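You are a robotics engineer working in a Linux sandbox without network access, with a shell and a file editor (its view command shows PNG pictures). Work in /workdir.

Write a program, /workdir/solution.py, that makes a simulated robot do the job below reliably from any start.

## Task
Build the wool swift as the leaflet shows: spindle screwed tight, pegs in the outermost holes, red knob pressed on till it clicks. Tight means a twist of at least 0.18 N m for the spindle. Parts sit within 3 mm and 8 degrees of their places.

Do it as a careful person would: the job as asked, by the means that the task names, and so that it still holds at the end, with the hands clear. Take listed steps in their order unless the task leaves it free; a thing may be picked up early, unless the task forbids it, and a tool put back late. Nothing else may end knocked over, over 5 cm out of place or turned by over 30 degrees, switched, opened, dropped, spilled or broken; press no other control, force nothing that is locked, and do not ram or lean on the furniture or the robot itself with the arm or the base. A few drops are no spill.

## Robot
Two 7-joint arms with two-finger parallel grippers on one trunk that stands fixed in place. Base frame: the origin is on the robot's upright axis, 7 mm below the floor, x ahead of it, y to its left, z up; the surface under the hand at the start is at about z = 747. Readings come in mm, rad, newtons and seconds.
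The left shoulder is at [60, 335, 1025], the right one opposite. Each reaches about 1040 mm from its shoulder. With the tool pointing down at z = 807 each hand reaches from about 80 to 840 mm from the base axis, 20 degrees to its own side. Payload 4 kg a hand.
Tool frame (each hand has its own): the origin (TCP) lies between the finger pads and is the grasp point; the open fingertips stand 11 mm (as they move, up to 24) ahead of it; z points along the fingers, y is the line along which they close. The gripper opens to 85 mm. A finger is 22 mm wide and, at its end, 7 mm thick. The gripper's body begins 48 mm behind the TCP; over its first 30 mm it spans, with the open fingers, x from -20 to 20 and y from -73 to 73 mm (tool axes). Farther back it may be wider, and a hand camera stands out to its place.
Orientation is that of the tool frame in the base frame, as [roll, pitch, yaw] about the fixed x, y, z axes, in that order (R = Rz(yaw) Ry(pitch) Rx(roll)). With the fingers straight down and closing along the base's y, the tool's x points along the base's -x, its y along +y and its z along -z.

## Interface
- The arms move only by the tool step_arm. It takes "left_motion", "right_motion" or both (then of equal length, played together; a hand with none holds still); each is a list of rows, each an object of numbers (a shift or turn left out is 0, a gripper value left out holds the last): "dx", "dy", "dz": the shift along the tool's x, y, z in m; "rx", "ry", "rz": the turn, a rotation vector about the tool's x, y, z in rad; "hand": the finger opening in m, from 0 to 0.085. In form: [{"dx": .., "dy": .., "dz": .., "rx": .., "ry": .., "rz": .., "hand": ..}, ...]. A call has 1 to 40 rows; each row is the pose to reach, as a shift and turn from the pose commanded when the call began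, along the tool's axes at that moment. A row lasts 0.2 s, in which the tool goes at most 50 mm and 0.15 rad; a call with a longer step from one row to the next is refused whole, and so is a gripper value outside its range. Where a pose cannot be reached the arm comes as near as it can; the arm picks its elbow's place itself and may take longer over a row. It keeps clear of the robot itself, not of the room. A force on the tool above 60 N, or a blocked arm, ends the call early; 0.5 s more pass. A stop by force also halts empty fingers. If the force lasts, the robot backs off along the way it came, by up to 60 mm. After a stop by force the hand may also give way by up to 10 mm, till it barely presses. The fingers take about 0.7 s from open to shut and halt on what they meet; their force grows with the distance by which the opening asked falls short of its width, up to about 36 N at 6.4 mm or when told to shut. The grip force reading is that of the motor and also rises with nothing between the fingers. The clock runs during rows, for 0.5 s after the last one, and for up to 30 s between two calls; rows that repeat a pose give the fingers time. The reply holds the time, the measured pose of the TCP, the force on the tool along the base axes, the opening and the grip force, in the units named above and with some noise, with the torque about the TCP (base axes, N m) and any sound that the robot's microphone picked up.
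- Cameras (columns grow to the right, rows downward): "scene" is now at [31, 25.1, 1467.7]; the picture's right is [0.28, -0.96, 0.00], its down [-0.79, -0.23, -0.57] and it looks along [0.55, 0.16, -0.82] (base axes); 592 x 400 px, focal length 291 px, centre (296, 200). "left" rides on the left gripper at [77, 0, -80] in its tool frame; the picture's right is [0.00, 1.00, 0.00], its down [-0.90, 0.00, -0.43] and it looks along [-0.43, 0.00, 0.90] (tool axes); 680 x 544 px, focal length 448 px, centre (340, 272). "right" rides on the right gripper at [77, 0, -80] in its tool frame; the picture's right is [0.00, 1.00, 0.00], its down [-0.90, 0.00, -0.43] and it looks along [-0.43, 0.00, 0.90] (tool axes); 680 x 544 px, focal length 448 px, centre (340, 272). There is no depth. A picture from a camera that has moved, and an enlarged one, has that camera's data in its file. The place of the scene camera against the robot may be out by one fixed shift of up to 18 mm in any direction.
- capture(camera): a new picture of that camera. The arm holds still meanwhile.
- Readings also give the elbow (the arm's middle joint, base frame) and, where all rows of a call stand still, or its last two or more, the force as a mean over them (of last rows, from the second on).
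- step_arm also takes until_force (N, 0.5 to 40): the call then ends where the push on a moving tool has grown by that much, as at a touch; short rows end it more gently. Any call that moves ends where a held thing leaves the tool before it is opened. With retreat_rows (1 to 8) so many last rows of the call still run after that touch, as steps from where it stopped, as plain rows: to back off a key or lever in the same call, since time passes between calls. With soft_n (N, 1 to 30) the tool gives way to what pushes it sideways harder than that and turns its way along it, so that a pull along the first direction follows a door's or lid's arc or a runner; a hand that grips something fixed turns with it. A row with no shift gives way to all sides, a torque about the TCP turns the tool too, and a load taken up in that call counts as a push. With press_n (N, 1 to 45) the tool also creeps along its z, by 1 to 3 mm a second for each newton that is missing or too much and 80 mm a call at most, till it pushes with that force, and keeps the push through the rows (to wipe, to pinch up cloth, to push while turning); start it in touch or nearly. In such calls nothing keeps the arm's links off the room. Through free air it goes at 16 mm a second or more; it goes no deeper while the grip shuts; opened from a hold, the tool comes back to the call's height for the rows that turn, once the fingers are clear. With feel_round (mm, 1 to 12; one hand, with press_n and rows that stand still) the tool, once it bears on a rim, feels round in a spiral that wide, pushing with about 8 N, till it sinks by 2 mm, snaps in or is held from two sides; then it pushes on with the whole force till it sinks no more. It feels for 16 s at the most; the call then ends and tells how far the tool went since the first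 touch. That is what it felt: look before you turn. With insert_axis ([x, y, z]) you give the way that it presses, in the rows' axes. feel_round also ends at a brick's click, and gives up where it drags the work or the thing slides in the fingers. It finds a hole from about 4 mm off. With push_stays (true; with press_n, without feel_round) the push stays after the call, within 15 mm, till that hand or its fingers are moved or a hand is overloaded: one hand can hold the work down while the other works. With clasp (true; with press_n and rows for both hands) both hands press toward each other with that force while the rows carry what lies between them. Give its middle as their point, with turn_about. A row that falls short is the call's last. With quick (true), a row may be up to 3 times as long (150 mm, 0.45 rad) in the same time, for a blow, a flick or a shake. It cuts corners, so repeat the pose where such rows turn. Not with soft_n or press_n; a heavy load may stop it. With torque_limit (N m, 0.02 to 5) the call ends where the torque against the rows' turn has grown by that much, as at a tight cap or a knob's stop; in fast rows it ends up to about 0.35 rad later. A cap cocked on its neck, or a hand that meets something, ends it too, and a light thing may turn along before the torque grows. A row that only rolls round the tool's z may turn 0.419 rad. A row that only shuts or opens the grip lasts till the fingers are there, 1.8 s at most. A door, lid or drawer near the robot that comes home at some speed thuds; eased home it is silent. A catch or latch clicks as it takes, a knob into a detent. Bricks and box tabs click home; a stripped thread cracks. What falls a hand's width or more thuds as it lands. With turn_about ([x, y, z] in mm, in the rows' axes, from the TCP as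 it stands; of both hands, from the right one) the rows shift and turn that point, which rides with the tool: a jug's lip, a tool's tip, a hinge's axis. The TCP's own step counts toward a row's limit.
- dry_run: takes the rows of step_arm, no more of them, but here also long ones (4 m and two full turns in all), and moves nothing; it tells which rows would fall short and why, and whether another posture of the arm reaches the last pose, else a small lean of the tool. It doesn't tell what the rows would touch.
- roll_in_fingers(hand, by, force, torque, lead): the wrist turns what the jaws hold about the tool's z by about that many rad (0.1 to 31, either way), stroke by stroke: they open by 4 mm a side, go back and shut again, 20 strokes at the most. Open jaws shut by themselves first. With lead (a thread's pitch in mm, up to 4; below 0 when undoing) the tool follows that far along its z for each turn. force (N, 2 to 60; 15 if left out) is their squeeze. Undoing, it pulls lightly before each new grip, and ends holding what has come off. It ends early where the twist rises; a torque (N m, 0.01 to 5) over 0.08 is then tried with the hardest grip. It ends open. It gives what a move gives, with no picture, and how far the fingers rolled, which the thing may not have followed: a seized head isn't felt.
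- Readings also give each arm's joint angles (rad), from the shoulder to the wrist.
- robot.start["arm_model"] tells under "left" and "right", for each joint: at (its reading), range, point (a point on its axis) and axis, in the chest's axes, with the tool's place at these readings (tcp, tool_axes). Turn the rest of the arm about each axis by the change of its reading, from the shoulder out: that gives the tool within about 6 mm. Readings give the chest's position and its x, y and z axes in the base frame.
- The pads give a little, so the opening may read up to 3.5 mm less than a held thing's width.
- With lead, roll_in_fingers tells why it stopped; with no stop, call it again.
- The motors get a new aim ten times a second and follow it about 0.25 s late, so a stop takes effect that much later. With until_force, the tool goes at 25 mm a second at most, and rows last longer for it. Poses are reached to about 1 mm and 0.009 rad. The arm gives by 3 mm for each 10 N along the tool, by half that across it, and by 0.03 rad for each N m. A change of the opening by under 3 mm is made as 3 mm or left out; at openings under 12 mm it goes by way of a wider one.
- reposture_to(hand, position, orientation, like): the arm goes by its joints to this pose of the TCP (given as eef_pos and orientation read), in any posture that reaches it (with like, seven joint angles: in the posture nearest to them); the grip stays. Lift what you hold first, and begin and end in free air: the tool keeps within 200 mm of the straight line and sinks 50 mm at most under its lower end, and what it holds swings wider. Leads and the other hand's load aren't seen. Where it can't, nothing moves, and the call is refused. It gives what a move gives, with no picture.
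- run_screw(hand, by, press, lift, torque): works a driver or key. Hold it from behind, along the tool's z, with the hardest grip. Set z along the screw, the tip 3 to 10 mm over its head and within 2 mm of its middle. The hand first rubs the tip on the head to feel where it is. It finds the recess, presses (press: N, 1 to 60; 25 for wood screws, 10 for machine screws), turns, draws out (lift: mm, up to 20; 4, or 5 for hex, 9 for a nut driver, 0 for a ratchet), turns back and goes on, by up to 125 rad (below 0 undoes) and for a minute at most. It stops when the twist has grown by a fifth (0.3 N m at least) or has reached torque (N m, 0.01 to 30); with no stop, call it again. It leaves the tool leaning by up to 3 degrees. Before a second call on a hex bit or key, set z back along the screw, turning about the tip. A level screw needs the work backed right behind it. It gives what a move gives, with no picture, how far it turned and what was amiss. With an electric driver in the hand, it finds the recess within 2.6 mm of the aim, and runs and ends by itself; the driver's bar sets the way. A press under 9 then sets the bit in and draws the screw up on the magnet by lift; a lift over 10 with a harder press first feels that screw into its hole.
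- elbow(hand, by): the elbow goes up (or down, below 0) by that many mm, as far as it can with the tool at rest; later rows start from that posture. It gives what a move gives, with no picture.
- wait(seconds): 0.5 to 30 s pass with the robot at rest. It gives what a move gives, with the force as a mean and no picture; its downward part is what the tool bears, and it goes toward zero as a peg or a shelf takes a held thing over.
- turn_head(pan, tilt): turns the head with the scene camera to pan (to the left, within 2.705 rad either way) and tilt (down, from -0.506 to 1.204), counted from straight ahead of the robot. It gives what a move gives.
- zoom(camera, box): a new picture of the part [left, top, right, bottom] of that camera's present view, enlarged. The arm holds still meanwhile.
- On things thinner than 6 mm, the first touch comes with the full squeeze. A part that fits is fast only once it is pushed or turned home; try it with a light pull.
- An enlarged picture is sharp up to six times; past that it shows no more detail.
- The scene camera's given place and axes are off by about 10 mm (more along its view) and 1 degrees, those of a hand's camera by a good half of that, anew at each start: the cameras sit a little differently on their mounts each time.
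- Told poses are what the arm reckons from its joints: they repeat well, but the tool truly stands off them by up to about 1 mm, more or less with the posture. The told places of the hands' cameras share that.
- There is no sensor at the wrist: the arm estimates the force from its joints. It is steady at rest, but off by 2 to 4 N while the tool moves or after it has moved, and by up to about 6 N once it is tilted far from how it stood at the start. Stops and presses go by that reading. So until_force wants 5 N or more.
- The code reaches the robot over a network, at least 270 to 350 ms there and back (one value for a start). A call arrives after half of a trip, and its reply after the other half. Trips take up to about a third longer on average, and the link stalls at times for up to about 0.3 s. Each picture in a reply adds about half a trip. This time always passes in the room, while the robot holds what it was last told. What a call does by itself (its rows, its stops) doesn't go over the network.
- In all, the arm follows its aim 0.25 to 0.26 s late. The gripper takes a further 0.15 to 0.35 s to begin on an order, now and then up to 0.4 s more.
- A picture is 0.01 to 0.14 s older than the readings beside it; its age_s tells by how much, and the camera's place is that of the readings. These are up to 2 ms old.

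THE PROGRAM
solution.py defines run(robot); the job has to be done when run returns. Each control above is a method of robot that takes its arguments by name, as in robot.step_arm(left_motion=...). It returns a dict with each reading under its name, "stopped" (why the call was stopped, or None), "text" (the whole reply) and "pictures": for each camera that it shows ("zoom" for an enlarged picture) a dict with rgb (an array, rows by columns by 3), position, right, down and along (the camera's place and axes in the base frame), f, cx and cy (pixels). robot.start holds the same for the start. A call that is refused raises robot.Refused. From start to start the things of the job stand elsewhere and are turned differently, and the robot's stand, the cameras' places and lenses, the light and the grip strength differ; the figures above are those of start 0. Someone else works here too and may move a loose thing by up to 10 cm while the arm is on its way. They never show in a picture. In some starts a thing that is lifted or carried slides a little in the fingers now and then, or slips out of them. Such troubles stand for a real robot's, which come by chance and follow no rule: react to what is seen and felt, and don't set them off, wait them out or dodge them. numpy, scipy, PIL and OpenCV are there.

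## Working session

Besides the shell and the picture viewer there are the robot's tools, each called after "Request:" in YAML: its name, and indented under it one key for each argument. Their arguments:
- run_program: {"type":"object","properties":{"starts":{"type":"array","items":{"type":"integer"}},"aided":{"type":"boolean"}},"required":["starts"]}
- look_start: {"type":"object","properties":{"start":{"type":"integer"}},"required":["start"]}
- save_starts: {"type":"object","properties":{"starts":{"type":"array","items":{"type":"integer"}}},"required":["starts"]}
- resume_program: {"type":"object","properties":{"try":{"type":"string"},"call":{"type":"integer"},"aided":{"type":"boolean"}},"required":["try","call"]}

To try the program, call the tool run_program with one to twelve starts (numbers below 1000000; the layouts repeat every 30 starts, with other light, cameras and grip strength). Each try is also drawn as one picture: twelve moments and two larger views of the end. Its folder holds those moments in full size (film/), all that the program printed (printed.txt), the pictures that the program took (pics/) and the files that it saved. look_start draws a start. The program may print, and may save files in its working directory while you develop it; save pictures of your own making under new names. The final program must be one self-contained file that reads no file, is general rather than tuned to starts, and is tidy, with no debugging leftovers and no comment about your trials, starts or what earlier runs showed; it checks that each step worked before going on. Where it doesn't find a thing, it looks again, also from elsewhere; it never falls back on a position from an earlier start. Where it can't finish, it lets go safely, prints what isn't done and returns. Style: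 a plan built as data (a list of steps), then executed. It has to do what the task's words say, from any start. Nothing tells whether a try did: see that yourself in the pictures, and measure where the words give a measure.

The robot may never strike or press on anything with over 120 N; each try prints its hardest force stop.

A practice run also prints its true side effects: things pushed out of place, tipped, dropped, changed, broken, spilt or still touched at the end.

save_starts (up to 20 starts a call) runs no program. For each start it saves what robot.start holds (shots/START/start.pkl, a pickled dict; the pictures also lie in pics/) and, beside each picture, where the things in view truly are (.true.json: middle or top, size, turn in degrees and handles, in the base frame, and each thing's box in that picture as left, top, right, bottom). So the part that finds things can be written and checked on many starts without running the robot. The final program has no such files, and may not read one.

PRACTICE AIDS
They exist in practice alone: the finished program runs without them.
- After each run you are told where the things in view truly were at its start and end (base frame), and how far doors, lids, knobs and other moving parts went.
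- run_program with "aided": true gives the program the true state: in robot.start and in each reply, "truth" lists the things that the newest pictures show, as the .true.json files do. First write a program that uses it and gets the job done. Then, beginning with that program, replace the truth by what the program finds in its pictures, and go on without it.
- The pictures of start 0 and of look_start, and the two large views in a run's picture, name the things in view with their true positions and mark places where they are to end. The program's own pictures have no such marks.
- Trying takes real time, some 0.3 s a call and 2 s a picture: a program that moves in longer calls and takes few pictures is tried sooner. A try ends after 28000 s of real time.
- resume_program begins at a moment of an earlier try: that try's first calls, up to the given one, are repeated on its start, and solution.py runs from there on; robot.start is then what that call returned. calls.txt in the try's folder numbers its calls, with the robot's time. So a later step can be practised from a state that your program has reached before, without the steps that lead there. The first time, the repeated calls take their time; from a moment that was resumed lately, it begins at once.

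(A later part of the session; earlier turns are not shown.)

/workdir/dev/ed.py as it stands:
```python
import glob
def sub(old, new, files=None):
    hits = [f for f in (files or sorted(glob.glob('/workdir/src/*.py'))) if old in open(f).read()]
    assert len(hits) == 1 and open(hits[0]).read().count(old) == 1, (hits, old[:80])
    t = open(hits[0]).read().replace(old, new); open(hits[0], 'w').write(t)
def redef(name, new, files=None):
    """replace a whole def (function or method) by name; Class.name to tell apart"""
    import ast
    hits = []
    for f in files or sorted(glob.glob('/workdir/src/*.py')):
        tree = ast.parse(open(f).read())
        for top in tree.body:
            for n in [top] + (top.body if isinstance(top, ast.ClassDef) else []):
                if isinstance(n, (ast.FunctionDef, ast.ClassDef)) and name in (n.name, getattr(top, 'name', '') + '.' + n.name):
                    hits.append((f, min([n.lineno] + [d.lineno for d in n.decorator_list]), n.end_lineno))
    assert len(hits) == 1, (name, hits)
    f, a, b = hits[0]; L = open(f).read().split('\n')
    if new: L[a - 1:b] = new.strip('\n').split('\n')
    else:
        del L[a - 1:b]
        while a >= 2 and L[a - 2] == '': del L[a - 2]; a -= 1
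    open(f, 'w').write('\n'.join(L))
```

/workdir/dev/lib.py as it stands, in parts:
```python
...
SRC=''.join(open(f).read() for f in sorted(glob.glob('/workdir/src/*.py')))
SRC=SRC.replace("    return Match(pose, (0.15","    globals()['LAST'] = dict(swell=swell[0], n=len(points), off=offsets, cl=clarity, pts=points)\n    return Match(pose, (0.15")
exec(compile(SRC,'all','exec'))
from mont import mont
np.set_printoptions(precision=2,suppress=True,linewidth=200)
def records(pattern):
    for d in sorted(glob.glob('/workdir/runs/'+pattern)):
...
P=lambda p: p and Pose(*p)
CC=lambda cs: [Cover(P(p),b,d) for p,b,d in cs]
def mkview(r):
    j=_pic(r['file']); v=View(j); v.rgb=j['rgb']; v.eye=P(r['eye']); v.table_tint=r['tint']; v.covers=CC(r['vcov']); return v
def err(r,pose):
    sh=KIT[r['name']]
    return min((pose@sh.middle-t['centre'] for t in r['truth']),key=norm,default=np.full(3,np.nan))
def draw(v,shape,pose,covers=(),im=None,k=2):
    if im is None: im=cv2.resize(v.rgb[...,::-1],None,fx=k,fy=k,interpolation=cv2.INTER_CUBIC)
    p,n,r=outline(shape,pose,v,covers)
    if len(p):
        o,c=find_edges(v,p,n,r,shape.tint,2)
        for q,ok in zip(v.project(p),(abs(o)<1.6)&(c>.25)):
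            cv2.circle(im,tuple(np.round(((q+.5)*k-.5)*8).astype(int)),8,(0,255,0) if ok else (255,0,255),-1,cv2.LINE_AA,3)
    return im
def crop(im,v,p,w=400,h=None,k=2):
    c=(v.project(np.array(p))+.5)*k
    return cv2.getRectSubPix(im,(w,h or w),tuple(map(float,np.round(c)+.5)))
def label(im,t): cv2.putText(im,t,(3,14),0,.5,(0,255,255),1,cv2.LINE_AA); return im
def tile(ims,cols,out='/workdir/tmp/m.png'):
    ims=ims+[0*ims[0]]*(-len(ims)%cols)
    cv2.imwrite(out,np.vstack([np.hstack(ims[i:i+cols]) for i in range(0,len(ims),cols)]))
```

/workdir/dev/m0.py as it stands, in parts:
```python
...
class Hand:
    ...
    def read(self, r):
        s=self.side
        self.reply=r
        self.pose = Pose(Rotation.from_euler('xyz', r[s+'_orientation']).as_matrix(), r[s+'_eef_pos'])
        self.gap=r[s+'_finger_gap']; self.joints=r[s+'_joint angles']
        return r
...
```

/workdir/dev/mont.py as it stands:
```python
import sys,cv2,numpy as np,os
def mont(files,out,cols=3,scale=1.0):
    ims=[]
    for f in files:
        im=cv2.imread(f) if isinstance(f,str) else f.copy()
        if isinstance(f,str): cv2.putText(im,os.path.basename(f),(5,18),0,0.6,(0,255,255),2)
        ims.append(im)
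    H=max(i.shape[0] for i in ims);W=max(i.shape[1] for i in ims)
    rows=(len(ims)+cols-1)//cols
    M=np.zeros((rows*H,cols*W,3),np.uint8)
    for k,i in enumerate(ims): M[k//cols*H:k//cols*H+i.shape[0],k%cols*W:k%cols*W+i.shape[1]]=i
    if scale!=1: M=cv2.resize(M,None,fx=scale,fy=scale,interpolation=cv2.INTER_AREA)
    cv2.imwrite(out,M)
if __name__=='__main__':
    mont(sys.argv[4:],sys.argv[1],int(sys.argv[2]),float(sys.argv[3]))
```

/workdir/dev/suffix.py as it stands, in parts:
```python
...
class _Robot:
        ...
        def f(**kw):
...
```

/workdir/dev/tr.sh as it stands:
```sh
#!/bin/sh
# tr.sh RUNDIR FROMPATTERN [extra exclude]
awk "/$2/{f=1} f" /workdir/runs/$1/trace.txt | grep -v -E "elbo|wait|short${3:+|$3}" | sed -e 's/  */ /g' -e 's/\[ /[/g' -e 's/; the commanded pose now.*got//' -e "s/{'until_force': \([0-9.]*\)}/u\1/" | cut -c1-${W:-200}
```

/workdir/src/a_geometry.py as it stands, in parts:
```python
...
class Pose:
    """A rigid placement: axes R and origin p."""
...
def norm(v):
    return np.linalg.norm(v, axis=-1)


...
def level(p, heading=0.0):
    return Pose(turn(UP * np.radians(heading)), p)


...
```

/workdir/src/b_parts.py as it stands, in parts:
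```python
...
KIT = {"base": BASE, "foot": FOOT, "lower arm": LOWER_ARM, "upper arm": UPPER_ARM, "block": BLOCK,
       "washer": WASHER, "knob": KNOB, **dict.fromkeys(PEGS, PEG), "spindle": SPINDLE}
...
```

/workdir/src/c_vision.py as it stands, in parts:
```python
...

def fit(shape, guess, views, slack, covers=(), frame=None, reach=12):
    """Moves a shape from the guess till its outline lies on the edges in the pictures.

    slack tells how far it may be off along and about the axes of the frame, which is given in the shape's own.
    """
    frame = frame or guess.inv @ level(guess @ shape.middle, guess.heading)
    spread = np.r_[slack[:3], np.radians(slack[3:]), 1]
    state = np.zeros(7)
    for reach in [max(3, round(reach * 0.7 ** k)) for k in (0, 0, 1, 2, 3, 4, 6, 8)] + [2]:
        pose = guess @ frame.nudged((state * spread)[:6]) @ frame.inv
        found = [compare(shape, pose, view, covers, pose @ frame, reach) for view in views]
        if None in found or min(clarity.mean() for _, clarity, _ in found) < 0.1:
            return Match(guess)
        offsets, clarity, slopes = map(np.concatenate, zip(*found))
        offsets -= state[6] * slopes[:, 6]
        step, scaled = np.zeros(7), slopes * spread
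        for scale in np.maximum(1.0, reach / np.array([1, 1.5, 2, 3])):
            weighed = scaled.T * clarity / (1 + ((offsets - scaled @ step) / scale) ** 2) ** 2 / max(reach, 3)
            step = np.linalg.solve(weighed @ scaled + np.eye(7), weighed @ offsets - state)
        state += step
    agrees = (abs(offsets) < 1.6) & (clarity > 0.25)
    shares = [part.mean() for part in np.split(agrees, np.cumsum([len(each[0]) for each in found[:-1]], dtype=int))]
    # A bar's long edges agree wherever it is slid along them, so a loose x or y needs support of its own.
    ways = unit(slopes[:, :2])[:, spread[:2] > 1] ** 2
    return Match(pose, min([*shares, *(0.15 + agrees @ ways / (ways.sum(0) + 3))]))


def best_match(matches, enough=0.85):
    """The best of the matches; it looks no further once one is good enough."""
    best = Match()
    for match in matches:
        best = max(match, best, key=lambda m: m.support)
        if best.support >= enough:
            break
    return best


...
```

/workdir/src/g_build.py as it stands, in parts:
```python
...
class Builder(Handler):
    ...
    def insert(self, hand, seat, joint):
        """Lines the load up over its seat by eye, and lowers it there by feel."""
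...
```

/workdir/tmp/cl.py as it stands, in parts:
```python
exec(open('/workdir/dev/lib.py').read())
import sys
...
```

Request:
run_program:
  starts: [8,13,2]
  aided: true

```text
start 8: the program ran to its end; ended at 592 s after 208 calls; force stops 0; side effects: none; picture: runs/024_start8/film.png
truly, at the start (base frame, mm): swift base middle [485.0, -110.0, 752.0], turned 7.0 degrees; cross foot middle [438.0, 86.0, 752.0], turned 42.0 degrees; thick washer middle [523.0, -386.0, 768.0], turned -172.0 degrees; swift arm middle [628.0, 272.0, 751.0], turned 6.0 degrees; swift arm middle [548.0, 378.0, 751.0], turned -8.0 degrees; skein peg middle [434.0, -333.0, 805.0], turned -172.0 degrees; skein peg middle [484.0, -326.0, 805.0], turned -172.0 degrees; skein peg middle [533.0, -318.0, 805.0], turned -172.0 degrees; skein peg middle [583.0, -311.0, 805.0], turned -172.0 degrees; spindle middle [273.0, -163.0, 762.0], turned 130.0 degrees; red knob middle [589.0, -376.0, 774.0], turned -82.0 degrees; drilled block middle [514.0, -357.0, 756.0], turned -82.0 degrees; wool ball middle [744.0, -551.0, 773.0], turned -133.0 degrees
truly, at the end (base frame, mm): swift base middle [455.0, -76.0, 752.0], turned 75.0 degrees; cross foot middle [455.0, -76.0, 752.0], turned -14.0 degrees; thick washer middle [523.0, -386.0, 768.0], turned -172.0 degrees; swift arm middle [628.0, 272.0, 751.0], turned 6.0 degrees; swift arm middle [548.0, 378.0, 751.0], turned -8.0 degrees; skein peg middle [434.0, -333.0, 805.0], turned -172.0 degrees; skein peg middle [484.0, -326.0, 805.0], turned -172.0 degrees; skein peg middle [533.0, -318.0, 805.0], turned -172.0 degrees; skein peg middle [583.0, -311.0, 805.0], turned -172.0 degrees; spindle middle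 [455.0, -76.0, 793.0], turned -93.0 degrees; red knob middle [589.0, -376.0, 774.0], turned -82.0 degrees; drilled block middle [514.0, -357.0, 756.0], turned -82.0 degrees; wool ball middle [744.0, -551.0, 773.0], turned -133.0 degrees
screw the spindle in tight: the spindle is not seen in its place
screw the spindle in tight: the right hand fell short
screw the spindle in tight: the right hand fell short
Not done: screw the spindle in tight; put the washer on; put the lower arm on; cross the upper arm over it; press the knob on till it clicks; push peg 1 into an outermost hole; push peg 2 into an outermost hole; push peg 3 into an outermost hole; push peg 4 into an outermost hole; stand clear

start 13: the program ran to its end; ended at 665 s after 309 calls; force stops 0; side effects: none; picture: runs/024_start13/film.png
truly, at the start (base frame, mm): swift base middle [482.0, 123.0, 748.0], turned 78.0 degrees; cross foot middle [709.0, 254.0, 748.0], turned -12.0 degrees; thick washer middle [575.0, -356.0, 764.0], turned -153.0 degrees; swift arm middle [600.0, 440.0, 747.0], turned 176.0 degrees; swift arm middle [575.0, 360.0, 747.0], turned 4.0 degrees; skein peg middle [474.0, -333.0, 801.0], turned -153.0 degrees; skein peg middle [519.0, -311.0, 801.0], turned -153.0 degrees; skein peg middle [564.0, -289.0, 801.0], turned -153.0 degrees; skein peg middle [609.0, -266.0, 801.0], turned -153.0 degrees; spindle middle [537.0, -126.0, 758.0], turned 121.0 degrees; red knob middle [635.0, -326.0, 770.0], turned -63.0 degrees; drilled block middle [557.0, -331.0, 752.0], turned -63.0 degrees; leaflet middle [811.0, -49.0, 872.0], turned -77.0 degrees
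truly, at the end (base frame, mm): swift base middle [459.0, -157.0, 748.0], turned 136.0 degrees; cross foot middle [459.0, -157.0, 748.0], turned 48.0 degrees; thick washer middle [575.0, -356.0, 764.0], turned -153.0 degrees; swift arm middle [600.0, 440.0, 747.0], turned 176.0 degrees; swift arm middle [575.0, 360.0, 747.0], turned 4.0 degrees; skein peg middle [474.0, -333.0, 801.0], turned -153.0 degrees; skein peg middle [519.0, -311.0, 801.0], turned -153.0 degrees; skein peg middle [564.0, -289.0, 801.0], turned -153.0 degrees; skein peg middle [609.0, -266.0, 801.0], turned -153.0 degrees; spindle middle [459.0, -157.0, 793.0], turned 142.0 degrees; red knob middle [635.0, -326.0, 770.0], turned -63.0 degrees; drilled block middle [557.0, -331.0, 752.0], turned -63.0 degrees
lay the base where there is room: the left hand was stopped: stopped in row 11 (left hand): the held thing left the tool; the commanded pose is now the measured one
lay the base where there is room: the left fingers met something on their way down
screw the spindle in tight: the seat of the spindle is not where it was
screw the spindle in tight: the spindle did not go down
screw the spindle in tight: the right hand fell short
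Not done: screw the spindle in tight; put the washer on; put the lower arm on; cross the upper arm over it; press the knob on till it clicks; push peg 1 into an outermost hole; push peg 2 into an outermost hole; push peg 3 into an outermost hole; push peg 4 into an outermost hole; stand clear

start 2: the program ran to its end; ended at 632 s after 233 calls; force stops 0; side effects: none; picture: runs/024_start2/film.png
truly, at the start (base frame, mm): swift base middle [556.0, 1.0, 741.0], turned 79.0 degrees; cross foot middle [450.0, 122.0, 741.0], turned -87.0 degrees; thick washer middle [514.0, -332.0, 757.0], turned 167.0 degrees; swift arm middle [674.0, 11.0, 740.0], turned 86.0 degrees; swift arm middle [696.0, 312.0, 740.0], turned -16.0 degrees; skein peg middle [450.0, -251.0, 794.0], turned 167.0 degrees; skein peg middle [499.0, -262.0, 794.0], turned 167.0 degrees; skein peg middle [548.0, -273.0, 794.0], turned 167.0 degrees; skein peg middle [597.0, -284.0, 794.0], turned 167.0 degrees; spindle middle [617.0, -467.0, 751.0], turned 120.0 degrees; red knob middle [579.0, -347.0, 763.0], turned -103.0 degrees; drilled block middle [516.0, -301.0, 745.0], turned -103.0 degrees; leaflet middle [847.0, -22.0, 865.0], turned -97.0 degrees
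truly, at the end (base frame, mm): swift base middle [516.0, -15.0, 741.0], turned 105.0 degrees; cross foot middle [516.0, -15.0, 741.0], turned 16.0 degrees; thick washer middle [514.0, -332.0, 757.0], turned 167.0 degrees; swift arm middle [674.0, 11.0, 740.0], turned 86.0 degrees; swift arm middle [696.0, 312.0, 740.0], turned -16.0 degrees; skein peg middle [450.0, -251.0, 794.0], turned 167.0 degrees; skein peg middle [499.0, -262.0, 794.0], turned 167.0 degrees; skein peg middle [548.0, -273.0, 794.0], turned 167.0 degrees; skein peg middle [597.0, -284.0, 794.0], turned 167.0 degrees; spindle middle [516.0, -15.0, 782.0], turned 165.0 degrees; red knob middle [579.0, -347.0, 763.0], turned -103.0 degrees; drilled block middle [516.0, -301.0, 745.0], turned -103.0 degrees
screw the spindle in tight: the seat of the spindle is not where it was
screw the spindle in tight: the seat of the spindle is not where it was
screw the spindle in tight: the spindle is not seen in its place
Not done: screw the spindle in tight; put the washer on; put the lower arm on; cross the upper arm over it; press the knob on till it clicks; push peg 1 into an outermost hole; push peg 2 into an outermost hole; push peg 3 into an outermost hole; push peg 4 into an outermost hole; stand clear
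```

```bash
cd /workdir && X="see (peg|washer|knob|block|lower|upper)|examine (block|lower|upper)"; for r in 8 2; do echo == $r; W=170 dev/tr.sh 024_start$r "STEP screw" "$X" | head -50; done; ls runs/024_*/fit*
```

```text
== 8
109 234 STEP screw the spindle in tight cpu 34
109 234 pick spindle
114 248 see spindle ok 0.98 [237.9 -192.5 762. ] h130.4 t89.4 d [-0.7 -0.1 -0. ] [-0.9 1.1 -0. ] ERR [-1.3 -0.7 -0.4]
117 257 step l [277.4, -158.3, 770.1] F [0.7, -2.0, 2.4] g 60.4 u8 
118 259 step l [277.5, -158.3, 770.5] F [0.7, -1.9, 2.6] g 37.9 
119 261 picked left [278.1 -158.4 800.3] h-140.7 t45.7 twist -133/-140
119 261 insert spindle
122 269 see spindle HELD ok 0.85 [458.6 -74.2 794.9] h90.2 t1.5 d [-2.1 0. 3.8] [-0.1 1.7 0.1] ERR [5.8 -0.1 -1.6]
122 269 see base ok 0.91 [455.6 -74.7 742.7] h74.9 t0.0 d [1. -0.3 -0. ] [0. 0. -0.2] ERR [0.6 -0.7 -0.3]
122 269 see foot ok 0.84 [455.7 -74.4 742.3] h-15.1 t0.0 d [0.1 0.3 -0.4] [0. 0. -0.1] ERR [0.7 0.6 -0.7]
124 272 see spindle HELD ok 0.98 [454.8 -73.7 775. ] h89.8 t0.9 d [0.3 0. -0.4] [-0. 0.6 0. ] ERR [5.5 0.1 -1.5]
124 272 see base ok 0.90 [456.4 -74.6 742.6] h74.7 t0.0 d [0.7 -0.2 0.3] [0. 0. -0.1] ERR [1.4 -0.6 -0.4]
124 272 see foot FAIL 0.65 [456.7 -73.3 742.1] h-13.8 t0.0 d [0.4 1.3 -0.5] [0. 0. 1.4] ERR [1.7 1.7 -0.9]
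129 281 step l [441.3, -74.8, 812.2] F [-0.6, -2.1, -0.8] g 37.9 u6 ["stopped in row 7 (left hand): touch"]
130 282 step l [441.3, -74.8, 812.2] F [-0.7, -2.3, -0.9] g 37.9 u6 ["stopped in row 3 (left hand): touch"]
131 287 step l [443.9, -75.5, 803.9] F [-0.6, -1.6, -0.9] g 37.9 {'press_n': 8, 'feel_round': 4} ['the left tool went since the first touch: [2.4, -0.7, -8.4]', 'stopped 
132 289 step l [443.9, -75.6, 803.9] F [-0.5, -1.7, -1.1] g 37.9 u6 ["stopped in row 3 (left hand): touch"]
132 289 inserted [443.9 -75.6 803.9] h179.9 t47.3 [2.7 -0.8]
139 306 see base ok 0.99 [454.6 -77.9 743. ] h74.7 t0.0 d [-1.8 -3.3 0.4] [0. 0. 0.] ERR [-0.4 -1.9 -0. ]
142 315 step l [487.6, 42.2, 770.3] F [0.2, -2.7, 0.9] g 52.4 u8 
144 319 step l [487.4, 41.8, 769.9] F [0.1, -2.6, 0.3] g 30.0 
146 323 see base ok 0.48 [452.4 -77.3 742.3] h75.0 t0.0 d [-2.2 0.6 -0.7] [0. 0. 0.3] ERR [-3.6 -1.3 -0.7]
146 323 see foot ok 0.90 [452.8 -75.6 742.3] h-14.8 t0.0 d [0.4 1.7 0. ] [0. 0. 0.1] ERR [-3.2 0.4 -0.7]
149 333 step r [452.9, -75.7, 806.7] F [0.3, 0.1, 1.9] g 60.0 u8 
150 335 step r [453.1, -75.5, 806.8] F [0.8, 0.2, 2.1] g 37.2 
151 400 roll r [456.0, -76.6, 805.3] F [0.1, -1.2, -0.8] g 54.8 {'hand': 'right', 'by': 18, 'force': 15, 'torque': 0.3, 'lead': 1.0} ['fingers rolled: 15.359', 'strokes: 
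152 462 roll r [456.3, -76.3, 803.9] F [0.9, -0.8, -1.8] g 54.8 {'hand': 'right', 'by': 18, 'force': 15, 'torque': 0.3, 'lead': 1.0} ['fingers rolled: 12.566', 'strokes: 
153 484 roll r [456.0, -76.5, 804.9] F [0.4, -1.0, -0.1] g 54.8 {'hand': 'right', 'by': 18, 'force': 15, 'torque': 0.3, 'lead': 1.0} ['fingers rolled: 0.192', 'strokes: 2
163 505 see base ok 0.99 [454.9 -76.2 742.6] h74.9 t0.0 d [2. -0.5 0.3] [0. 0. -0.] ERR [-0.1 -0.2 -0.4]
163 505 see foot ok 0.99 [455. -75.8 742.6] h-13.6 t0.0 d [0.1 0.4 0.1] [0. 0. 1.3] ERR [-0. 0.2 -0.4]
163 505 see spindle FAIL 0.00 [455. -75.8 755.1] h75.0 t0.0 d [0. 0. 7.5] [0. 0. 0.] ERR [-0. 0.2 6.6]
163 505 TROUBLE the spindle is not seen in its place
167 512 see spindle FAIL 0.00 [451.8 -70.3 747.6] h75.0 t0.0 d [-3.2 5.5 0. ] [0. 0. 0.] ERR [-3.2 5.7 -0.9]
170 517 examine spindle [455. -75.8 762.7] False ERR [-0. 0.2 -0.9] yaw -93 tilt 0
174 529 turn r [419.2, -499.4, 1037.2] F [0.1, -0.9, -0.1] g 84.8 {'pan': 0.05, 'tilt': 0.9} 
183 541 see spindle FAIL 0.00 [451.8 -70.3 747.6] h75.0 t0.0 d [-3.2 5.5 0. ] [0. 0. 0.] ERR [-3.2 5.7 -0.9]
189 553 see spindle FAIL 0.00 [451.8 -70.3 747.6] h75.0 t0.0 d [-3.2 5.5 0. ] [0. 0. 0.] ERR [-3.2 5.7 -0.9]
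192 562 examine spindle [455. -75.8 762.7] False ERR [-0. 0.2 -0.9] yaw -93 tilt 0
194 567 turn r [420.5, -500.4, 1037.1] F [-0.5, 1.2, -0.4] g 84.8 {'pan': 0.05, 'tilt': 0.9} 
203 579 see spindle FAIL 0.00 [451.8 -70.3 747.6] h75.0 t0.0 d [-3.2 5.5 0. ] [0. 0. 0.] ERR [-3.2 5.7 -0.9]
208 592 END cpu 45
== 2
112 227 STEP screw the spindle in tight cpu 34
112 227 pick spindle
114 233 see spindle ok 0.95 [579.3 -489. 751.3] h120.4 t89.5 d [0.5 0.4 0.1] [0.5 -0.8 0.2] ERR [0.7 0.5 0.6]
117 241 step r [620.5, -465.4, 764.1] F [-2.0, -1.7, -0.3] g 60.5 u8 
118 242 step r [620.4, -465.3, 764.0] F [-2.0, -1.6, 0.3] g 38.1 
119 244 picked right [621. -465.4 794.3] h30.6 t19.6 twist 41/34
119 244 insert spindle
123 254 see spindle HELD ok 0.59 [515.4 -15.4 785.2] h29.4 t0.2 d [0. 0. 0.1] [0. 0. -0.] ERR [-0.5 0.4 0.7]
123 254 see base ok 1.00 [515.1 -15.4 732.6] h104.8 t0.0 d [-0.4 -0.1 -0.2] [0. 0. 0.1] ERR [0.1 -0.4 0.6]
123 254 see foot FAIL 0.00 [516.7 -21.2 732.6] h-165.0 t0.0 d [1.6 -5.8 0. ] [0. 0. 0.] ERR [1.7 -6.2 0.6]
123 254 TROUBLE the seat of the spindle is not where it was
137 283 see base ok 1.00 [514.9 -15.1 732.9] h104.8 t0.0 d [-0.2 0.3 0.2] [0. 0. -0.] ERR [-0.1 -0.1 0.9]
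137 283 examine base [515.1 -15.4 752.9] True [514.9 -15.1 732.9] h104.8 t0.0 ERR [-0.1 -0.1 0.9] yaw 105 tilt 0
143 294 insert spindle
148 309 see spindle HELD ok 0.55 [513.9 -15.1 786.7] h29.7 t0.4 d [-0.1 0. 0. ] [-0. 0. -0.] ERR [-0.8 0.9 0.2]
148 309 see base ok 1.00 [515.2 -15.1 732.7] h104.8 t0.0 d [0.3 0.1 -0.2] [0. 0. -0.] ERR [0.2 -0.1 0.7]
148 309 see foot FAIL 0.00 [516.8 -20.9 732.7] h-165.0 t0.0 d [1.5 -5.8 0. ] [0. 0. 0.] ERR [1.8 -5.9 0.7]
148 309 TROUBLE the seat of the spindle is not where it was
155 324 see spindle HELD ok 0.76 [400.4 -194.3 785. ] h179.8 t89.6 d [0. -0. 0.6] [0. 0.3 0. ] ERR [0.6 0.2 0.3]
157 330 step r [399.9, -146.9, 764.0] F [0.2, -1.9, -0.4] g 37.5 u6 
160 333 see spindle ok 0.94 [400.7 -194.5 751.4] h-179.2 t89.8 d [0.5 0.1 -0.1] [0.2 0. 0.6] ERR [0. 1. 0.6]
169 354 see spindle ok 1.00 [400.6 -195.1 751.6] h-179.3 t89.9 d [-0.1 -0.6 0.2] [-0.1 -0. -0.2] ERR [0.1 0.4 0.7]
169 354 examine spindle [400. -150. 752.9] True [400.6 -195.1 751.6] h-179.3 t89.9 ERR [0.1 0.4 0.7] yaw -180 tilt 90
173 360 see base ok 1.00 [515.5 -15.1 732.9] h104.7 t0.0 d [0.3 -0. 0.2] [0. 0. -0.] ERR [0.5 -0.1 0.9]
173 360 examine base [515.2 -15.1 752.9] True [515.5 -15.1 732.9] h104.7 t0.0 ERR [0.5 -0.1 0.9] yaw 105 tilt 0
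175 364 pick spindle
180 376 see spindle ok 1.00 [400. -195.3 751.4] h-179.3 t89.7 d [-0.6 -0.2 -0.2] [0.2 0. 0. ] ERR [-0.5 0.2 0.6]
182 382 step l [399.8, -145.0, 762.0] F [-1.7, -1.9, 2.1] g 60.5 u8 
183 385 step l [399.8, -144.8, 762.3] F [-1.8, -1.8, 1.8] g 38.1 
184 387 picked left [399.5 -144.6 792.4] h-89.6 t35.9 twist -117/-127
184 387 insert spindle
187 394 see spindle HELD ok 0.74 [515.5 -16.5 785.5] h-15.5 t0.7 d [-0.4 -0. 1. ] [0. -0.4 -0. ] ERR [0.4 0. 0. ]
187 394 see base ok 0.70 [515.4 -15.1 732.5] h104.8 t0.0 d [-0.1 -0. -0.4] [0. 0. 0.1] ERR [0.4 -0.1 0.5]
187 394 see foot ok 0.94 [515.6 -15.8 732.5] h-164.9 t0.0 d [0.2 -0.7 -0.1] [0. 0. 0.1] ERR [0.6 -0.8 0.5]
189 396 see spindle HELD ok 0.88 [515.6 -16.1 764.6] h-15.0 t0.4 d [-0.5 0.1 0.6] [-0.1 -0. 0.1] ERR [0.5 -0.3 0.1]
189 396 see base FAIL 0.71 [515.3 -15.9 732.1] h104.8 t0.0 d [-0.3 -0.1 -0.4] [0. 0. -0.] ERR [0.3 -0.9 0.1]
194 406 step l [518.6, -4.3, 792.7] F [-1.5, -0.3, 1.7] g 38.1 u6 ["stopped in row 12 (left hand): touch"]
195 408 step l [518.9, -4.5, 792.8] F [-1.3, -0.6, 1.5] g 38.1 u6 ["stopped in row 3 (left hand): touch"]
195 408 inserted [518.9 -4.5 792.8] h74.7 t53.5 [0.2 -0. ]
201 417 see base ok 0.99 [516.5 -16.1 732.9] h104.6 t0.0 d [0.9 -0.3 0.4] [0. 0. -0.1] ERR [0.5 -1.1 0.9]
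204 426 step l [485.6, 103.4, 759.8] F [1.6, -1.5, 2.6] g 52.4 u8 
209 433 step l [485.7, 103.4, 759.8] F [1.7, -1.9, 4.2] g 30.0 
212 439 see base ok 0.72 [514.7 -16.6 731.9] h104.9 t0.0 d [-1.8 -0.5 -1. ] [0. 0. 0.2] ERR [-1.3 -1.6 -0.1]
212 439 see foot ok 0.83 [514.2 -14.8 731.7] h-165.1 t0.0 d [-0.5 1.8 -0.2] [0. 0. -0.3] ERR [-2.8 0.2 -0.3]
215 448 step r [513.8, -14.9, 795.8] F [-1.4, 0.6, 0.2] g 59.9 u8 
216 450 step r [514.0, -14.7, 796.2] F [-1.2, 0.3, 0.3] g 37.3 
217 515 roll r [516.5, -14.7, 795.2] F [-0.7, -1.9, -0.5] g 54.8 {'hand': 'right', 'by': 18, 'force': 15, 'torque': 0.3, 'lead': 1.0} ['fingers rolled: 15.01', 'strokes: 
218 576 roll r [516.2, -13.8, 794.5] F [-1.1, 0.2, -1.7] g 54.8 {'hand': 'right', 'by': 18, 'force': 15, 'torque': 0.3, 'lead': 1.0} ['fingers rolled: 12.566', 'strokes: 
219 601 roll r [515.5, -14.9, 794.9] F [1.3, -0.4, -1.5] g 55.1 {'hand': 'right', 'by': 18, 'force': 15, 'torque': 0.3, 'lead': 1.0} ['fingers rolled: 0.541', 'strokes: 2
230 625 see base ok 0.99 [515.7 -14.4 732.9] h104.5 t0.0 d [1.5 0.4 1.3] [0. 0. -0.4] ERR [-0.3 0.6 0.9]
runs/024_start13/fit_087_base.jpg
runs/024_start13/fit_112_base.jpg
runs/024_start13/fit_120_base.jpg
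runs/024_start13/fit_133_base.jpg
runs/024_start13/fit_188_base.jpg
runs/024_start13/fit_188_foot.jpg
runs/024_start13/fit_200_base.jpg
runs/024_start13/fit_210_foot.jpg
runs/024_start13/fit_210_spindle.jpg
runs/024_start13/fit_232_spindle.jpg
runs/024_start13/fit_234_foot.jpg
runs/024_start13/fit_234_spindle.jpg
runs/024_start13/fit_244_spindle.jpg
runs/024_start13/fit_253_spindle.jpg
runs/024_start13/fit_256_spindle.jpg
runs/024_start13/fit_272_spindle.jpg
runs/024_start13/fit_280_spindle.jpg
runs/024_start13/fit_286_spindle.jpg
runs/024_start13/fit_293_spindle.jpg
runs/024_start13/fit_298_spindle.jpg
runs/024_start13/fit_304_spindle.jpg
runs/024_start2/fit_098_base.jpg
runs/024_start2/fit_123_foot.jpg
runs/024_start2/fit_123_spindle.jpg
runs/024_start2/fit_148_foot.jpg
runs/024_start2/fit_148_spindle.jpg
runs/024_start2/fit_155_spindle.jpg
runs/024_start2/fit_187_base.jpg
runs/024_start2/fit_187_spindle.jpg
runs/024_start2/fit_189_base.jpg
runs/024_start2/fit_212_base.jpg
runs/024_start2/fit_230_spindle.jpg
runs/024_start8/fit_100_base.jpg
runs/024_start8/fit_124_foot.jpg
runs/024_start8/fit_146_base.jpg
runs/024_start8/fit_163_spindle.jpg
runs/024_start8/fit_167_spindle.jpg
runs/024_start8/fit_183_spindle.jpg
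runs/024_start8/fit_189_spindle.jpg
runs/024_start8/fit_203_spindle.jpg
```

```bash
cd /workdir && python dev/mont.py tmp/m.png 3 0.6 runs/024_start8/fit_163_spindle.jpg runs/024_start8/fit_167_spindle.jpg runs/024_start2/fit_123_foot.jpg runs/024_start2/fit_123_spindle.jpg runs/024_start2/fit_230_spindle.jpg runs/024_start8/fit_124_foot.jpg; X="see (peg|washer|knob|block|lower|upper)|examine (block|lower|upper)";  W=170 dev/tr.sh 024_start13 "STEP lay" "$X" | head -75
```

```text
68 134 STEP lay the base where there is room cpu 24
68 134 site [440. 90. 738.6] h45.0 t0.0 table 738.6 [6, 7] [-3.3 -13. -4. ]
68 134 pick base
72 151 see base ok 1.00 [481.6 123.3 738.5] h77.7 t0.0 d [-0.7 1.2 0.6] [0.3 0. -0.2] ERR [-0.4 0.3 -0.5]
75 159 step l [488.4, 157.1, 764.5] F [-0.9, 2.7, 2.6] g 52.4 u8 
78 164 step l [489.1, 157.9, 764.6] F [-0.5, 1.9, -1.0] g 30.1 
79 166 picked left [490. 158.8 794.4] h-102.6 t0.5 twist -82/-81
80 169 step l [414.4, 113.9, 799.2] F [0.6, 1.6, -0.9] g 0.0 ['stopped in row 11 (left hand): the held thing left the tool; the commanded pose is now the measured one']
80 169 TROUBLE the left hand was stopped: stopped in row 11 (left hand): the held thing left the tool; the commanded pose is now the measured one
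87 180 see base FAIL 0.70 [445. 78.1 773.5] h131.1 t0.1 d [5.8 -11. -0.2] [-0. -0. -4.] 
89 184 examine base [439.2 89.1 758.6] True [435.5 86.9 741.8] h131.0 t2.7 ERR [-1.1 -0.9 2.7] yaw 131 tilt 0
92 189 see spindle ok 1.00 [498.9 -150. 757.2] h121.5 t89.7 d [-0. 0.5 -1.1] [-0.1 0.1 0. ] ERR [-0.1 -0.8 -0.6]
92 189 examine spindle [536.9 -127.3 758.6] True [498.9 -150. 757.2] h121.5 t89.7 ERR [-0.1 -0.8 -0.6] yaw 121 tilt 90
105 216 see foot ok 1.00 [708.9 252.8 738.6] h168.0 t0.0 d [0.2 -0.4 1.3] [-1.2 0.7 0. ] ERR [-0.1 -1.2 -0.4]
105 216 examine foot [708.5 253. 758.6] True [708.9 252.8 738.6] h168.0 t0.0 ERR [-0.1 -1.2 -0.4] yaw -12 tilt 0
108 224 site [440. 90. 738.6] h45.0 t0.0 table 738.6 [7, 7] [-3.3 -13. -4. ]
108 224 pick base
112 237 see base ok 0.74 [436. 87.5 741. ] h131.0 t2.7 d [0.5 0.6 -0.7] [0. -0. 0.] ERR [-0.6 -0.3 2. ]
114 244 step l [413.8, 113.9, 776.1] F [-1.4, 1.9, 1.8] g 52.4 u8 ["stopped in row 18 (left hand): touch"]
115 246 step l [414.3, 114.3, 776.2] F [-0.7, 1.7, 1.0] g 52.4 u8 ["stopped in row 3 (left hand): touch"]
115 246 TROUBLE the left fingers met something on their way down
120 253 see base FAIL 0.00 [427.6 88.1 738.6] h131.0 t0.0 d [-8.5 0.6 -2.4] [1.3 -2.3 -0. ] 
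122 256 examine base [436.4 87.7 758.6] False ERR [-9.6 53.7 2. ] yaw 130 tilt 0
124 263 turn r [421.7, -499.9, 1036.5] F [2.2, -0.9, 2.3] g 85.1 {'pan': 0.05, 'tilt': 0.9} 
133 274 see base FAIL 0.00 [427.6 88.1 738.6] h131.0 t0.0 d [-8.5 0.6 -2.4] [1.3 -2.3 -0. ] 
136 278 examine base [449.2 30.3 747.2] True [444.4 32.7 739.9] h129.8 t2.4 ERR [-1.3 -1. 0.9] yaw 130 tilt 0
138 281 see spindle ok 1.00 [499.1 -150.2 757.3] h121.5 t89.9 d [0.2 -0.2 0.2] [-0.1 0.2 0. ] ERR [0. -1. -0.6]
138 281 examine spindle [536.9 -126.8 758.6] True [499.1 -150.2 757.3] h121.5 t89.9 ERR [0. -1. -0.6] yaw 121 tilt 90
151 308 see foot ok 1.00 [708.9 252.5 738.6] h168.0 t0.0 d [-0. -0.3 -0. ] [0. 0. -0.] ERR [-0.1 -1.5 -0.4]
151 308 examine foot [708.9 252.8 758.6] True [708.9 252.5 738.6] h168.0 t0.0 ERR [-0.1 -1.5 -0.4] yaw -12 tilt 0
154 316 site [440. 90. 738.6] h45.0 t0.0 table 738.6 [7, 7] [-3.3 -13. -4. ]
154 316 pick base
157 328 see base ok 1.00 [445.4 34. 738.6] h129.8 t0.0 d [1. 1.3 -1.4] [1.4 -1.9 -0. ] ERR [-0.6 0. -0.4]
161 338 step l [423.3, 61.7, 764.1] F [-0.8, -0.3, -0.7] g 52.4 u8 
166 345 step l [423.6, 61.7, 764.5] F [0.1, 1.5, -1.1] g 30.1 
167 347 picked left [423.3 61.8 794.3] h-50.3 t0.4 twist -20/-14
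169 349 see base HELD ok 0.97 [439. 90. 773.1] h135.2 t0.6 d [-0.6 -0.1 0.8] [-0. -0.5 -0.2] ERR [-0.9 -0.1 -0.9]
171 354 step l [416.3, 114.7, 764.5] F [-0.8, 0.8, 1.4] g 30.1 u6 
174 358 see base ok 0.98 [440.9 89.5 738.6] h135.3 t0.0 d [-0.1 -0.9 0.1] [-0.1 0.2 -0. ] ERR [-0.1 -0.5 -0.4]
174 358 STEP cross the foot over the base cpu 48
174 358 pick foot
178 365 see foot ok 1.00 [709.1 253.3 738.6] h168.0 t0.0 d [0.2 0.8 0. ] [0. 0. -0.] ERR [0.1 -0.7 -0.4]
181 373 step l [655.2, 264.5, 763.7] F [0.5, 3.5, 3.2] g 52.4 u8 
182 375 step l [655.5, 264.9, 764.5] F [0.8, 3.5, 3.3] g 30.1 
183 377 picked left [655.5 264.4 794.2] h-12.1 t0.2 twist -15/-6
183 377 insert foot
186 382 see foot HELD ok 0.99 [511.5 96. 791.6] h-134.7 t0.1 d [-0.2 -0.2 -0.1] [-0. -0.2 -0.2] ERR [0.4 -0. -0.4]
186 382 see base ok 0.83 [441.3 89.4 738.7] h135.3 t0.0 d [0.4 -0. 0.2] [0. 0. 0.] ERR [0.3 -0.6 -0.3]
188 385 see foot HELD FAIL 0.26 [442.4 90.3 770.9] h-134.7 t0.3 d [1.1 0. 0. ] [0. -0.2 0. ] ERR [1.4 0.3 -0.1]
188 385 see base FAIL 0.43 [441.7 89.1 737.7] h135.3 t0.0 d [0.4 -0.3 -1. ] [0. 0. -0.] ERR [0.7 -0.9 -1.3]
193 399 step l [402.9, 50.3, 764.3] F [-2.2, 2.4, -0.2] g 30.1 u7.0 ["stopped in row 18 (left hand): touch"]
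194 401 step l [403.1, 50.2, 764.3] F [-2.0, 2.7, -0.2] g 30.1 u7.0 ["stopped in row 3 (left hand): touch"]
194 401 inserted [403.1 50.2 764.3] h45.1 t0.3 [0.6 0.1]
200 417 see base ok 0.78 [439.4 89.4 738.5] h135.5 t0.0 d [-1.9 -0.1 -0.3] [0. 0. 0.3] ERR [-1.6 0.4 -0.5]
200 417 see foot ok 0.99 [439.3 89.4 737.5] h-134.9 t0.3 d [-0.1 -0. -1. ] [0.2 -0.2 -0.1] ERR [-1.7 0.3 -1.5]
200 417 MEASURE foot [0.2 -1. ]
200 417 STEP screw the spindle in tight cpu 52
200 417 pick spindle
203 425 see spindle ok 0.99 [498.9 -150.2 757. ] h121.5 t89.6 d [-0.2 0.1 -0.3] [0.2 -0.2 0. ] ERR [-0.2 -0.9 -0.7]
205 431 step r [539.7, -125.5, 769.3] F [1.8, 0.1, 0.8] g 59.9 u8 
206 433 step r [539.8, -125.5, 769.3] F [2.0, 0.0, 0.8] g 37.6 
207 435 picked right [539.7 -125.3 799.2] h31.6 t19.8 twist 2/6
207 435 insert spindle
210 443 see spindle HELD ok 0.72 [434.8 92.2 786. ] h-134.7 t0.6 d [-3. -0.1 6.7] [0. 0.7 0. ] ERR [-3.8 2.9 -5.5]
210 443 see base ok 0.97 [440. 90. 737.] h135.4 t0.0 d [0.6 0.6 -1.5] [0. 0. -0.2] ERR [-1. 1. -2.]
210 443 see foot FAIL 0.15 [435.7 94.2 737.1] h-134.8 t0.0 d [-4.2 4.2 0.1] [0. 0. 0.3] ERR [-5.3 5.2 -1.9]
210 443 TROUBLE the seat of the spindle is not where it was
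224 473 see base ok 0.99 [440.8 87.7 738.6] h135.2 t0.0 d [0.8 -2.2 1.6] [0. 0. -0.1] ERR [-0.2 -1.3 -0.4]
224 473 examine base [440. 90. 758.6] True [440.8 87.7 738.6] h135.2 t0.0 ERR [-0.2 -1.3 -0.4] yaw 135 tilt 0
226 477 insert spindle
232 492 see spindle HELD ok 0.76 [441.5 86.7 790.9] h-135.1 t0.5 d [-0.5 -0. -0.7] [0. -0.2 0. ] ERR [-3.8 2.9 -6.6]
232 492 see base ok 1.00 [441. 88. 738.6] h135.2 t0.0 d [0.2 0.2 -0. ] [0. 0. -0.1] ERR [0. -1. -0.4]
232 492 see foot ok 0.82 [438.8 90.3 738.5] h-136.1 t0.0 d [-2.3 2.3 -0.1] [0. 0. -0.9] ERR [-2.2 1.3 -0.5]
234 495 see spindle HELD ok 0.67 [444.1 85.1 779.8] h-134.6 t0.3 d [5.7 0.2 -10.4] [-0. -0.5 -0. ] ERR [2. -2.7 3.3]
234 495 see base ok 0.94 [438.7 90.2 736.8] h135.1 t0.0 d [-0.1 -0.1 -1.7] [0. 0. -0.] ERR [-2.3 1.2 -2.2]
```

View /workdir/tmp/m.png

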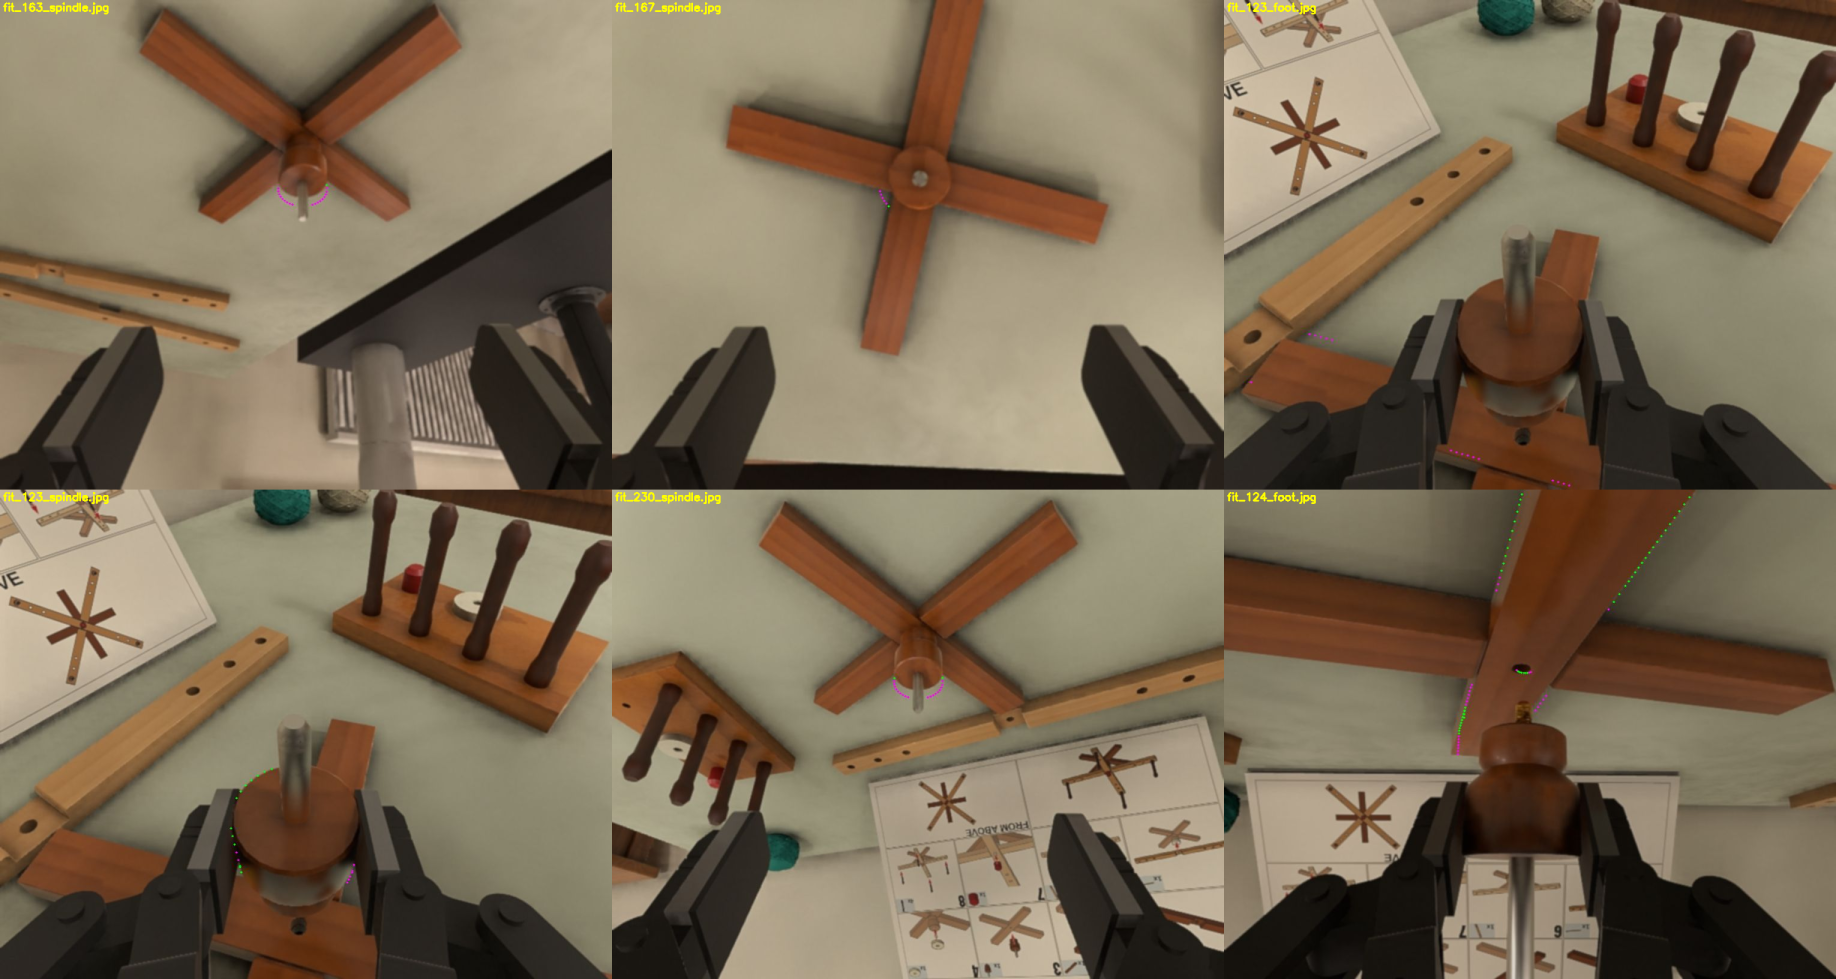

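```bash
cd /workdir && cat > tmp/b1.py <<'E'
exec(open('/workdir/dev/lib.py').read())
import inspect,collections
R=[r for r in records('02[1-4]*') if r['truth'] and r['support']>0.4]
print(len(R))
i=SRC.index('def fit(shape'); j=SRC.index('def best_match')
base=SRC[i:j]
def variant(cap):
    s=base.replace("/ max(reach, 3)\n", "/ max(reach, 3) / (1 + clarity.sum() / len(views) / %g)\n"%cap); g=dict(globals()); exec(s,g); return g['fit']
caps=(1e9,40,15,5)
F=[variant(c) for c in caps]
out=collections.defaultdict(list)
rng=np.random.default_rng(0)
for r in R:
    sh=KIT[r['name']]; v=mkview(r); g=P(r['guess'])
    e0=err(r,g)
    if norm(e0)>8: continue
    sl=np.array(r['slack'],float)/(0.4 if r['run'][:3]>'021' else 1)
    fr=P(r['frame']) or g.inv@level(g@sh.middle,g.heading)
    # guess = truth + noise in the loose directions
    d=-e0@(g@fr).R; d=np.where(sl[:3]>1.5,d+rng.normal(0,1.5,3),0)
    g=g@fr@Pose(p=d)@fr.inv
    cat=('held ' if r['held'] else '')+(r['name'].split()[0] if sh.is_round else 'bar')
    out[cat].append([norm(err(r,g))]+[norm(err(r,f(sh,g,[v],sl,CC(r['covers']),P(r['frame'])).pose)) for f in F])
for c,a in out.items():
    a=np.array(a); print(c.ljust(14),len(a),'med',np.median(a,0),'p90',np.percentile(a,90,0),'max',a.max(0))
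E
time python tmp/b1.py
```

```text
500
bar            257 med [2.16 1.24 1.21 1.22 1.27] p90 [3.83 3.46 3.46 3.46 3.41] max [6.43 5.88 6.   6.05 6.26]
washer         27 med [1.66 1.   0.98 0.95 0.92] p90 [2.7  1.29 1.3  1.31 1.31] max [3.34 1.66 1.64 1.59 1.44]
knob           27 med [1.73 1.   0.98 0.94 0.94] p90 [3.49 1.24 1.25 1.29 1.32] max [4.59 1.64 1.63 1.61 1.57]
peg            101 med [1.84 1.64 1.67 1.67 1.68] p90 [2.62 2.4  2.39 2.39 2.39] max [3.37 3.05 3.05 3.04 3.04]
spindle        19 med [1.53 0.93 0.92 0.96 0.93] p90 [2.83 1.26 1.31 1.43 1.56] max [5.87 2.88 2.88 2.88 2.88]
held bar       26 med [2.19 0.94 0.93 0.87 0.9 ] p90 [3.49 1.91 1.9  1.96 1.84] max [3.81 2.79 2.71 2.59 2.89]
held spindle   18 med [1.81 1.22 1.16 1.02 1.05] p90 [2.94 2.41 2.32 2.39 2.46] max [3.2  2.76 2.76 2.76 2.76]
held washer    4 med [1.55 2.42 1.5  1.03 1.56] p90 [2.46 2.59 1.91 1.96 1.95] max [2.84 2.62 2.07 2.09 2.05]
held knob      4 med [1.57 0.89 0.95 0.97 0.89] p90 [2.3  1.21 1.19 1.34 1.56] max [2.52 1.34 1.23 1.4  1.72]
held peg       10 med [1.5  1.76 1.37 1.24 1.23] p90 [3.71 3.22 2.56 2.29 2.16] max [3.79 3.23 3.11 3.24 3.42]
real	1m6.975s
user	1m6.253s
sys	0m0.187s
```

```bash
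cd /workdir && cat > tmp/e.py <<'E'
import sys; sys.path.insert(0,'/workdir/dev')
from ed import *
sub('''        for scale in np.maximum(1.0, reach / np.array([1, 1.5, 2, 3])):
            weighed = scaled.T * clarity / (1 + ((offsets - scaled @ step) / scale) ** 2) ** 2 / max(reach, 3)
''','''        # Neighbouring points err alike, so many tell little more than a dozen.
        weights = clarity / max(reach, 3) / (1 + clarity.sum() / len(views) / 12)
        for scale in np.maximum(1.0, reach / np.array([1, 1.5, 2, 3])):
            weighed = scaled.T * weights / (1 + ((offsets - scaled @ step) / scale) ** 2) ** 2
''')
E
python tmp/e.py; cat > tmp/b2.py <<'E'
exec(open('/workdir/dev/lib.py').read())
R=[r for r in records('02[1-4]*') if r['truth'] and r['held'] and r['name']=='spindle']
ims=[]
for r in R:
    sh=KIT[r['name']]; v=mkview(r); g=P(r['guess'])
    if norm(err(r,g))>2.5: continue
    m=fit(sh,g,[v],0.4*np.array((3, 0.3, 3, 0.5, 3, 0.5)),CC(r['covers']),P(r['frame']))
    print(r['run'],r['n'],err(r,g),err(r,m.pose),'%.2f'%m.support)
    ims.append(label(crop(draw(v,sh,m.pose,CC(r['covers']),k=1.5),v,g@sh.middle,380,480,k=1.5),'%s %d %.2f'%(r['run'],r['n'],m.support)))
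tile(ims[:10],5)
E
time python tmp/b2.py
```

```text
021_start13 215 [-0.76  0.31 -1.26] [-0.76  0.31 -1.26] 0.00
021_start13 218 [-0.63 -0.16 -1.12] [-0.63 -0.16 -1.12] 0.00
021_start2 106 [-0.19  0.15  0.9 ] [-0.44  0.59  0.58] 0.61
021_start2 108 [0.04 0.35 0.3 ] [0.04 0.35 0.3 ] 0.00
021_start5 133 [-0.64 -0.99 -1.29] [-0.62 -0.96 -1.13] 0.83
021_start5 151 [0.43 0.13 1.47] [0.43 0.41 1.51] 0.73
021_start5 153 [ 0.47 -0.66  0.27] [ 0.46 -0.62  0.28] 0.83
024_start13 210 [-0.39 -0.37 -0.39] [-0.4  -0.36 -0.32] 0.57
024_start2 123 [-0.57  0.56  0.67] [-0.51  0.46  0.66] 0.59
024_start2 148 [-0.74  0.88  0.27] [-0.76  0.9   0.21] 0.55
024_start2 155 [0.6  0.38 0.67] [0.6  0.23 0.35] 0.76
024_start2 187 [0.62 0.78 0.31] [0.49 0.32 0.06] 0.71
024_start2 189 [0.63 0.43 0.03] [0.57 0.16 0.09] 0.85
024_start8 122 [ 0.22 -0.04 -0.43] [ 0.44 -0.04  0.18] 0.69
real	0m1.110s
user	0m1.147s
sys	0m0.101s
```

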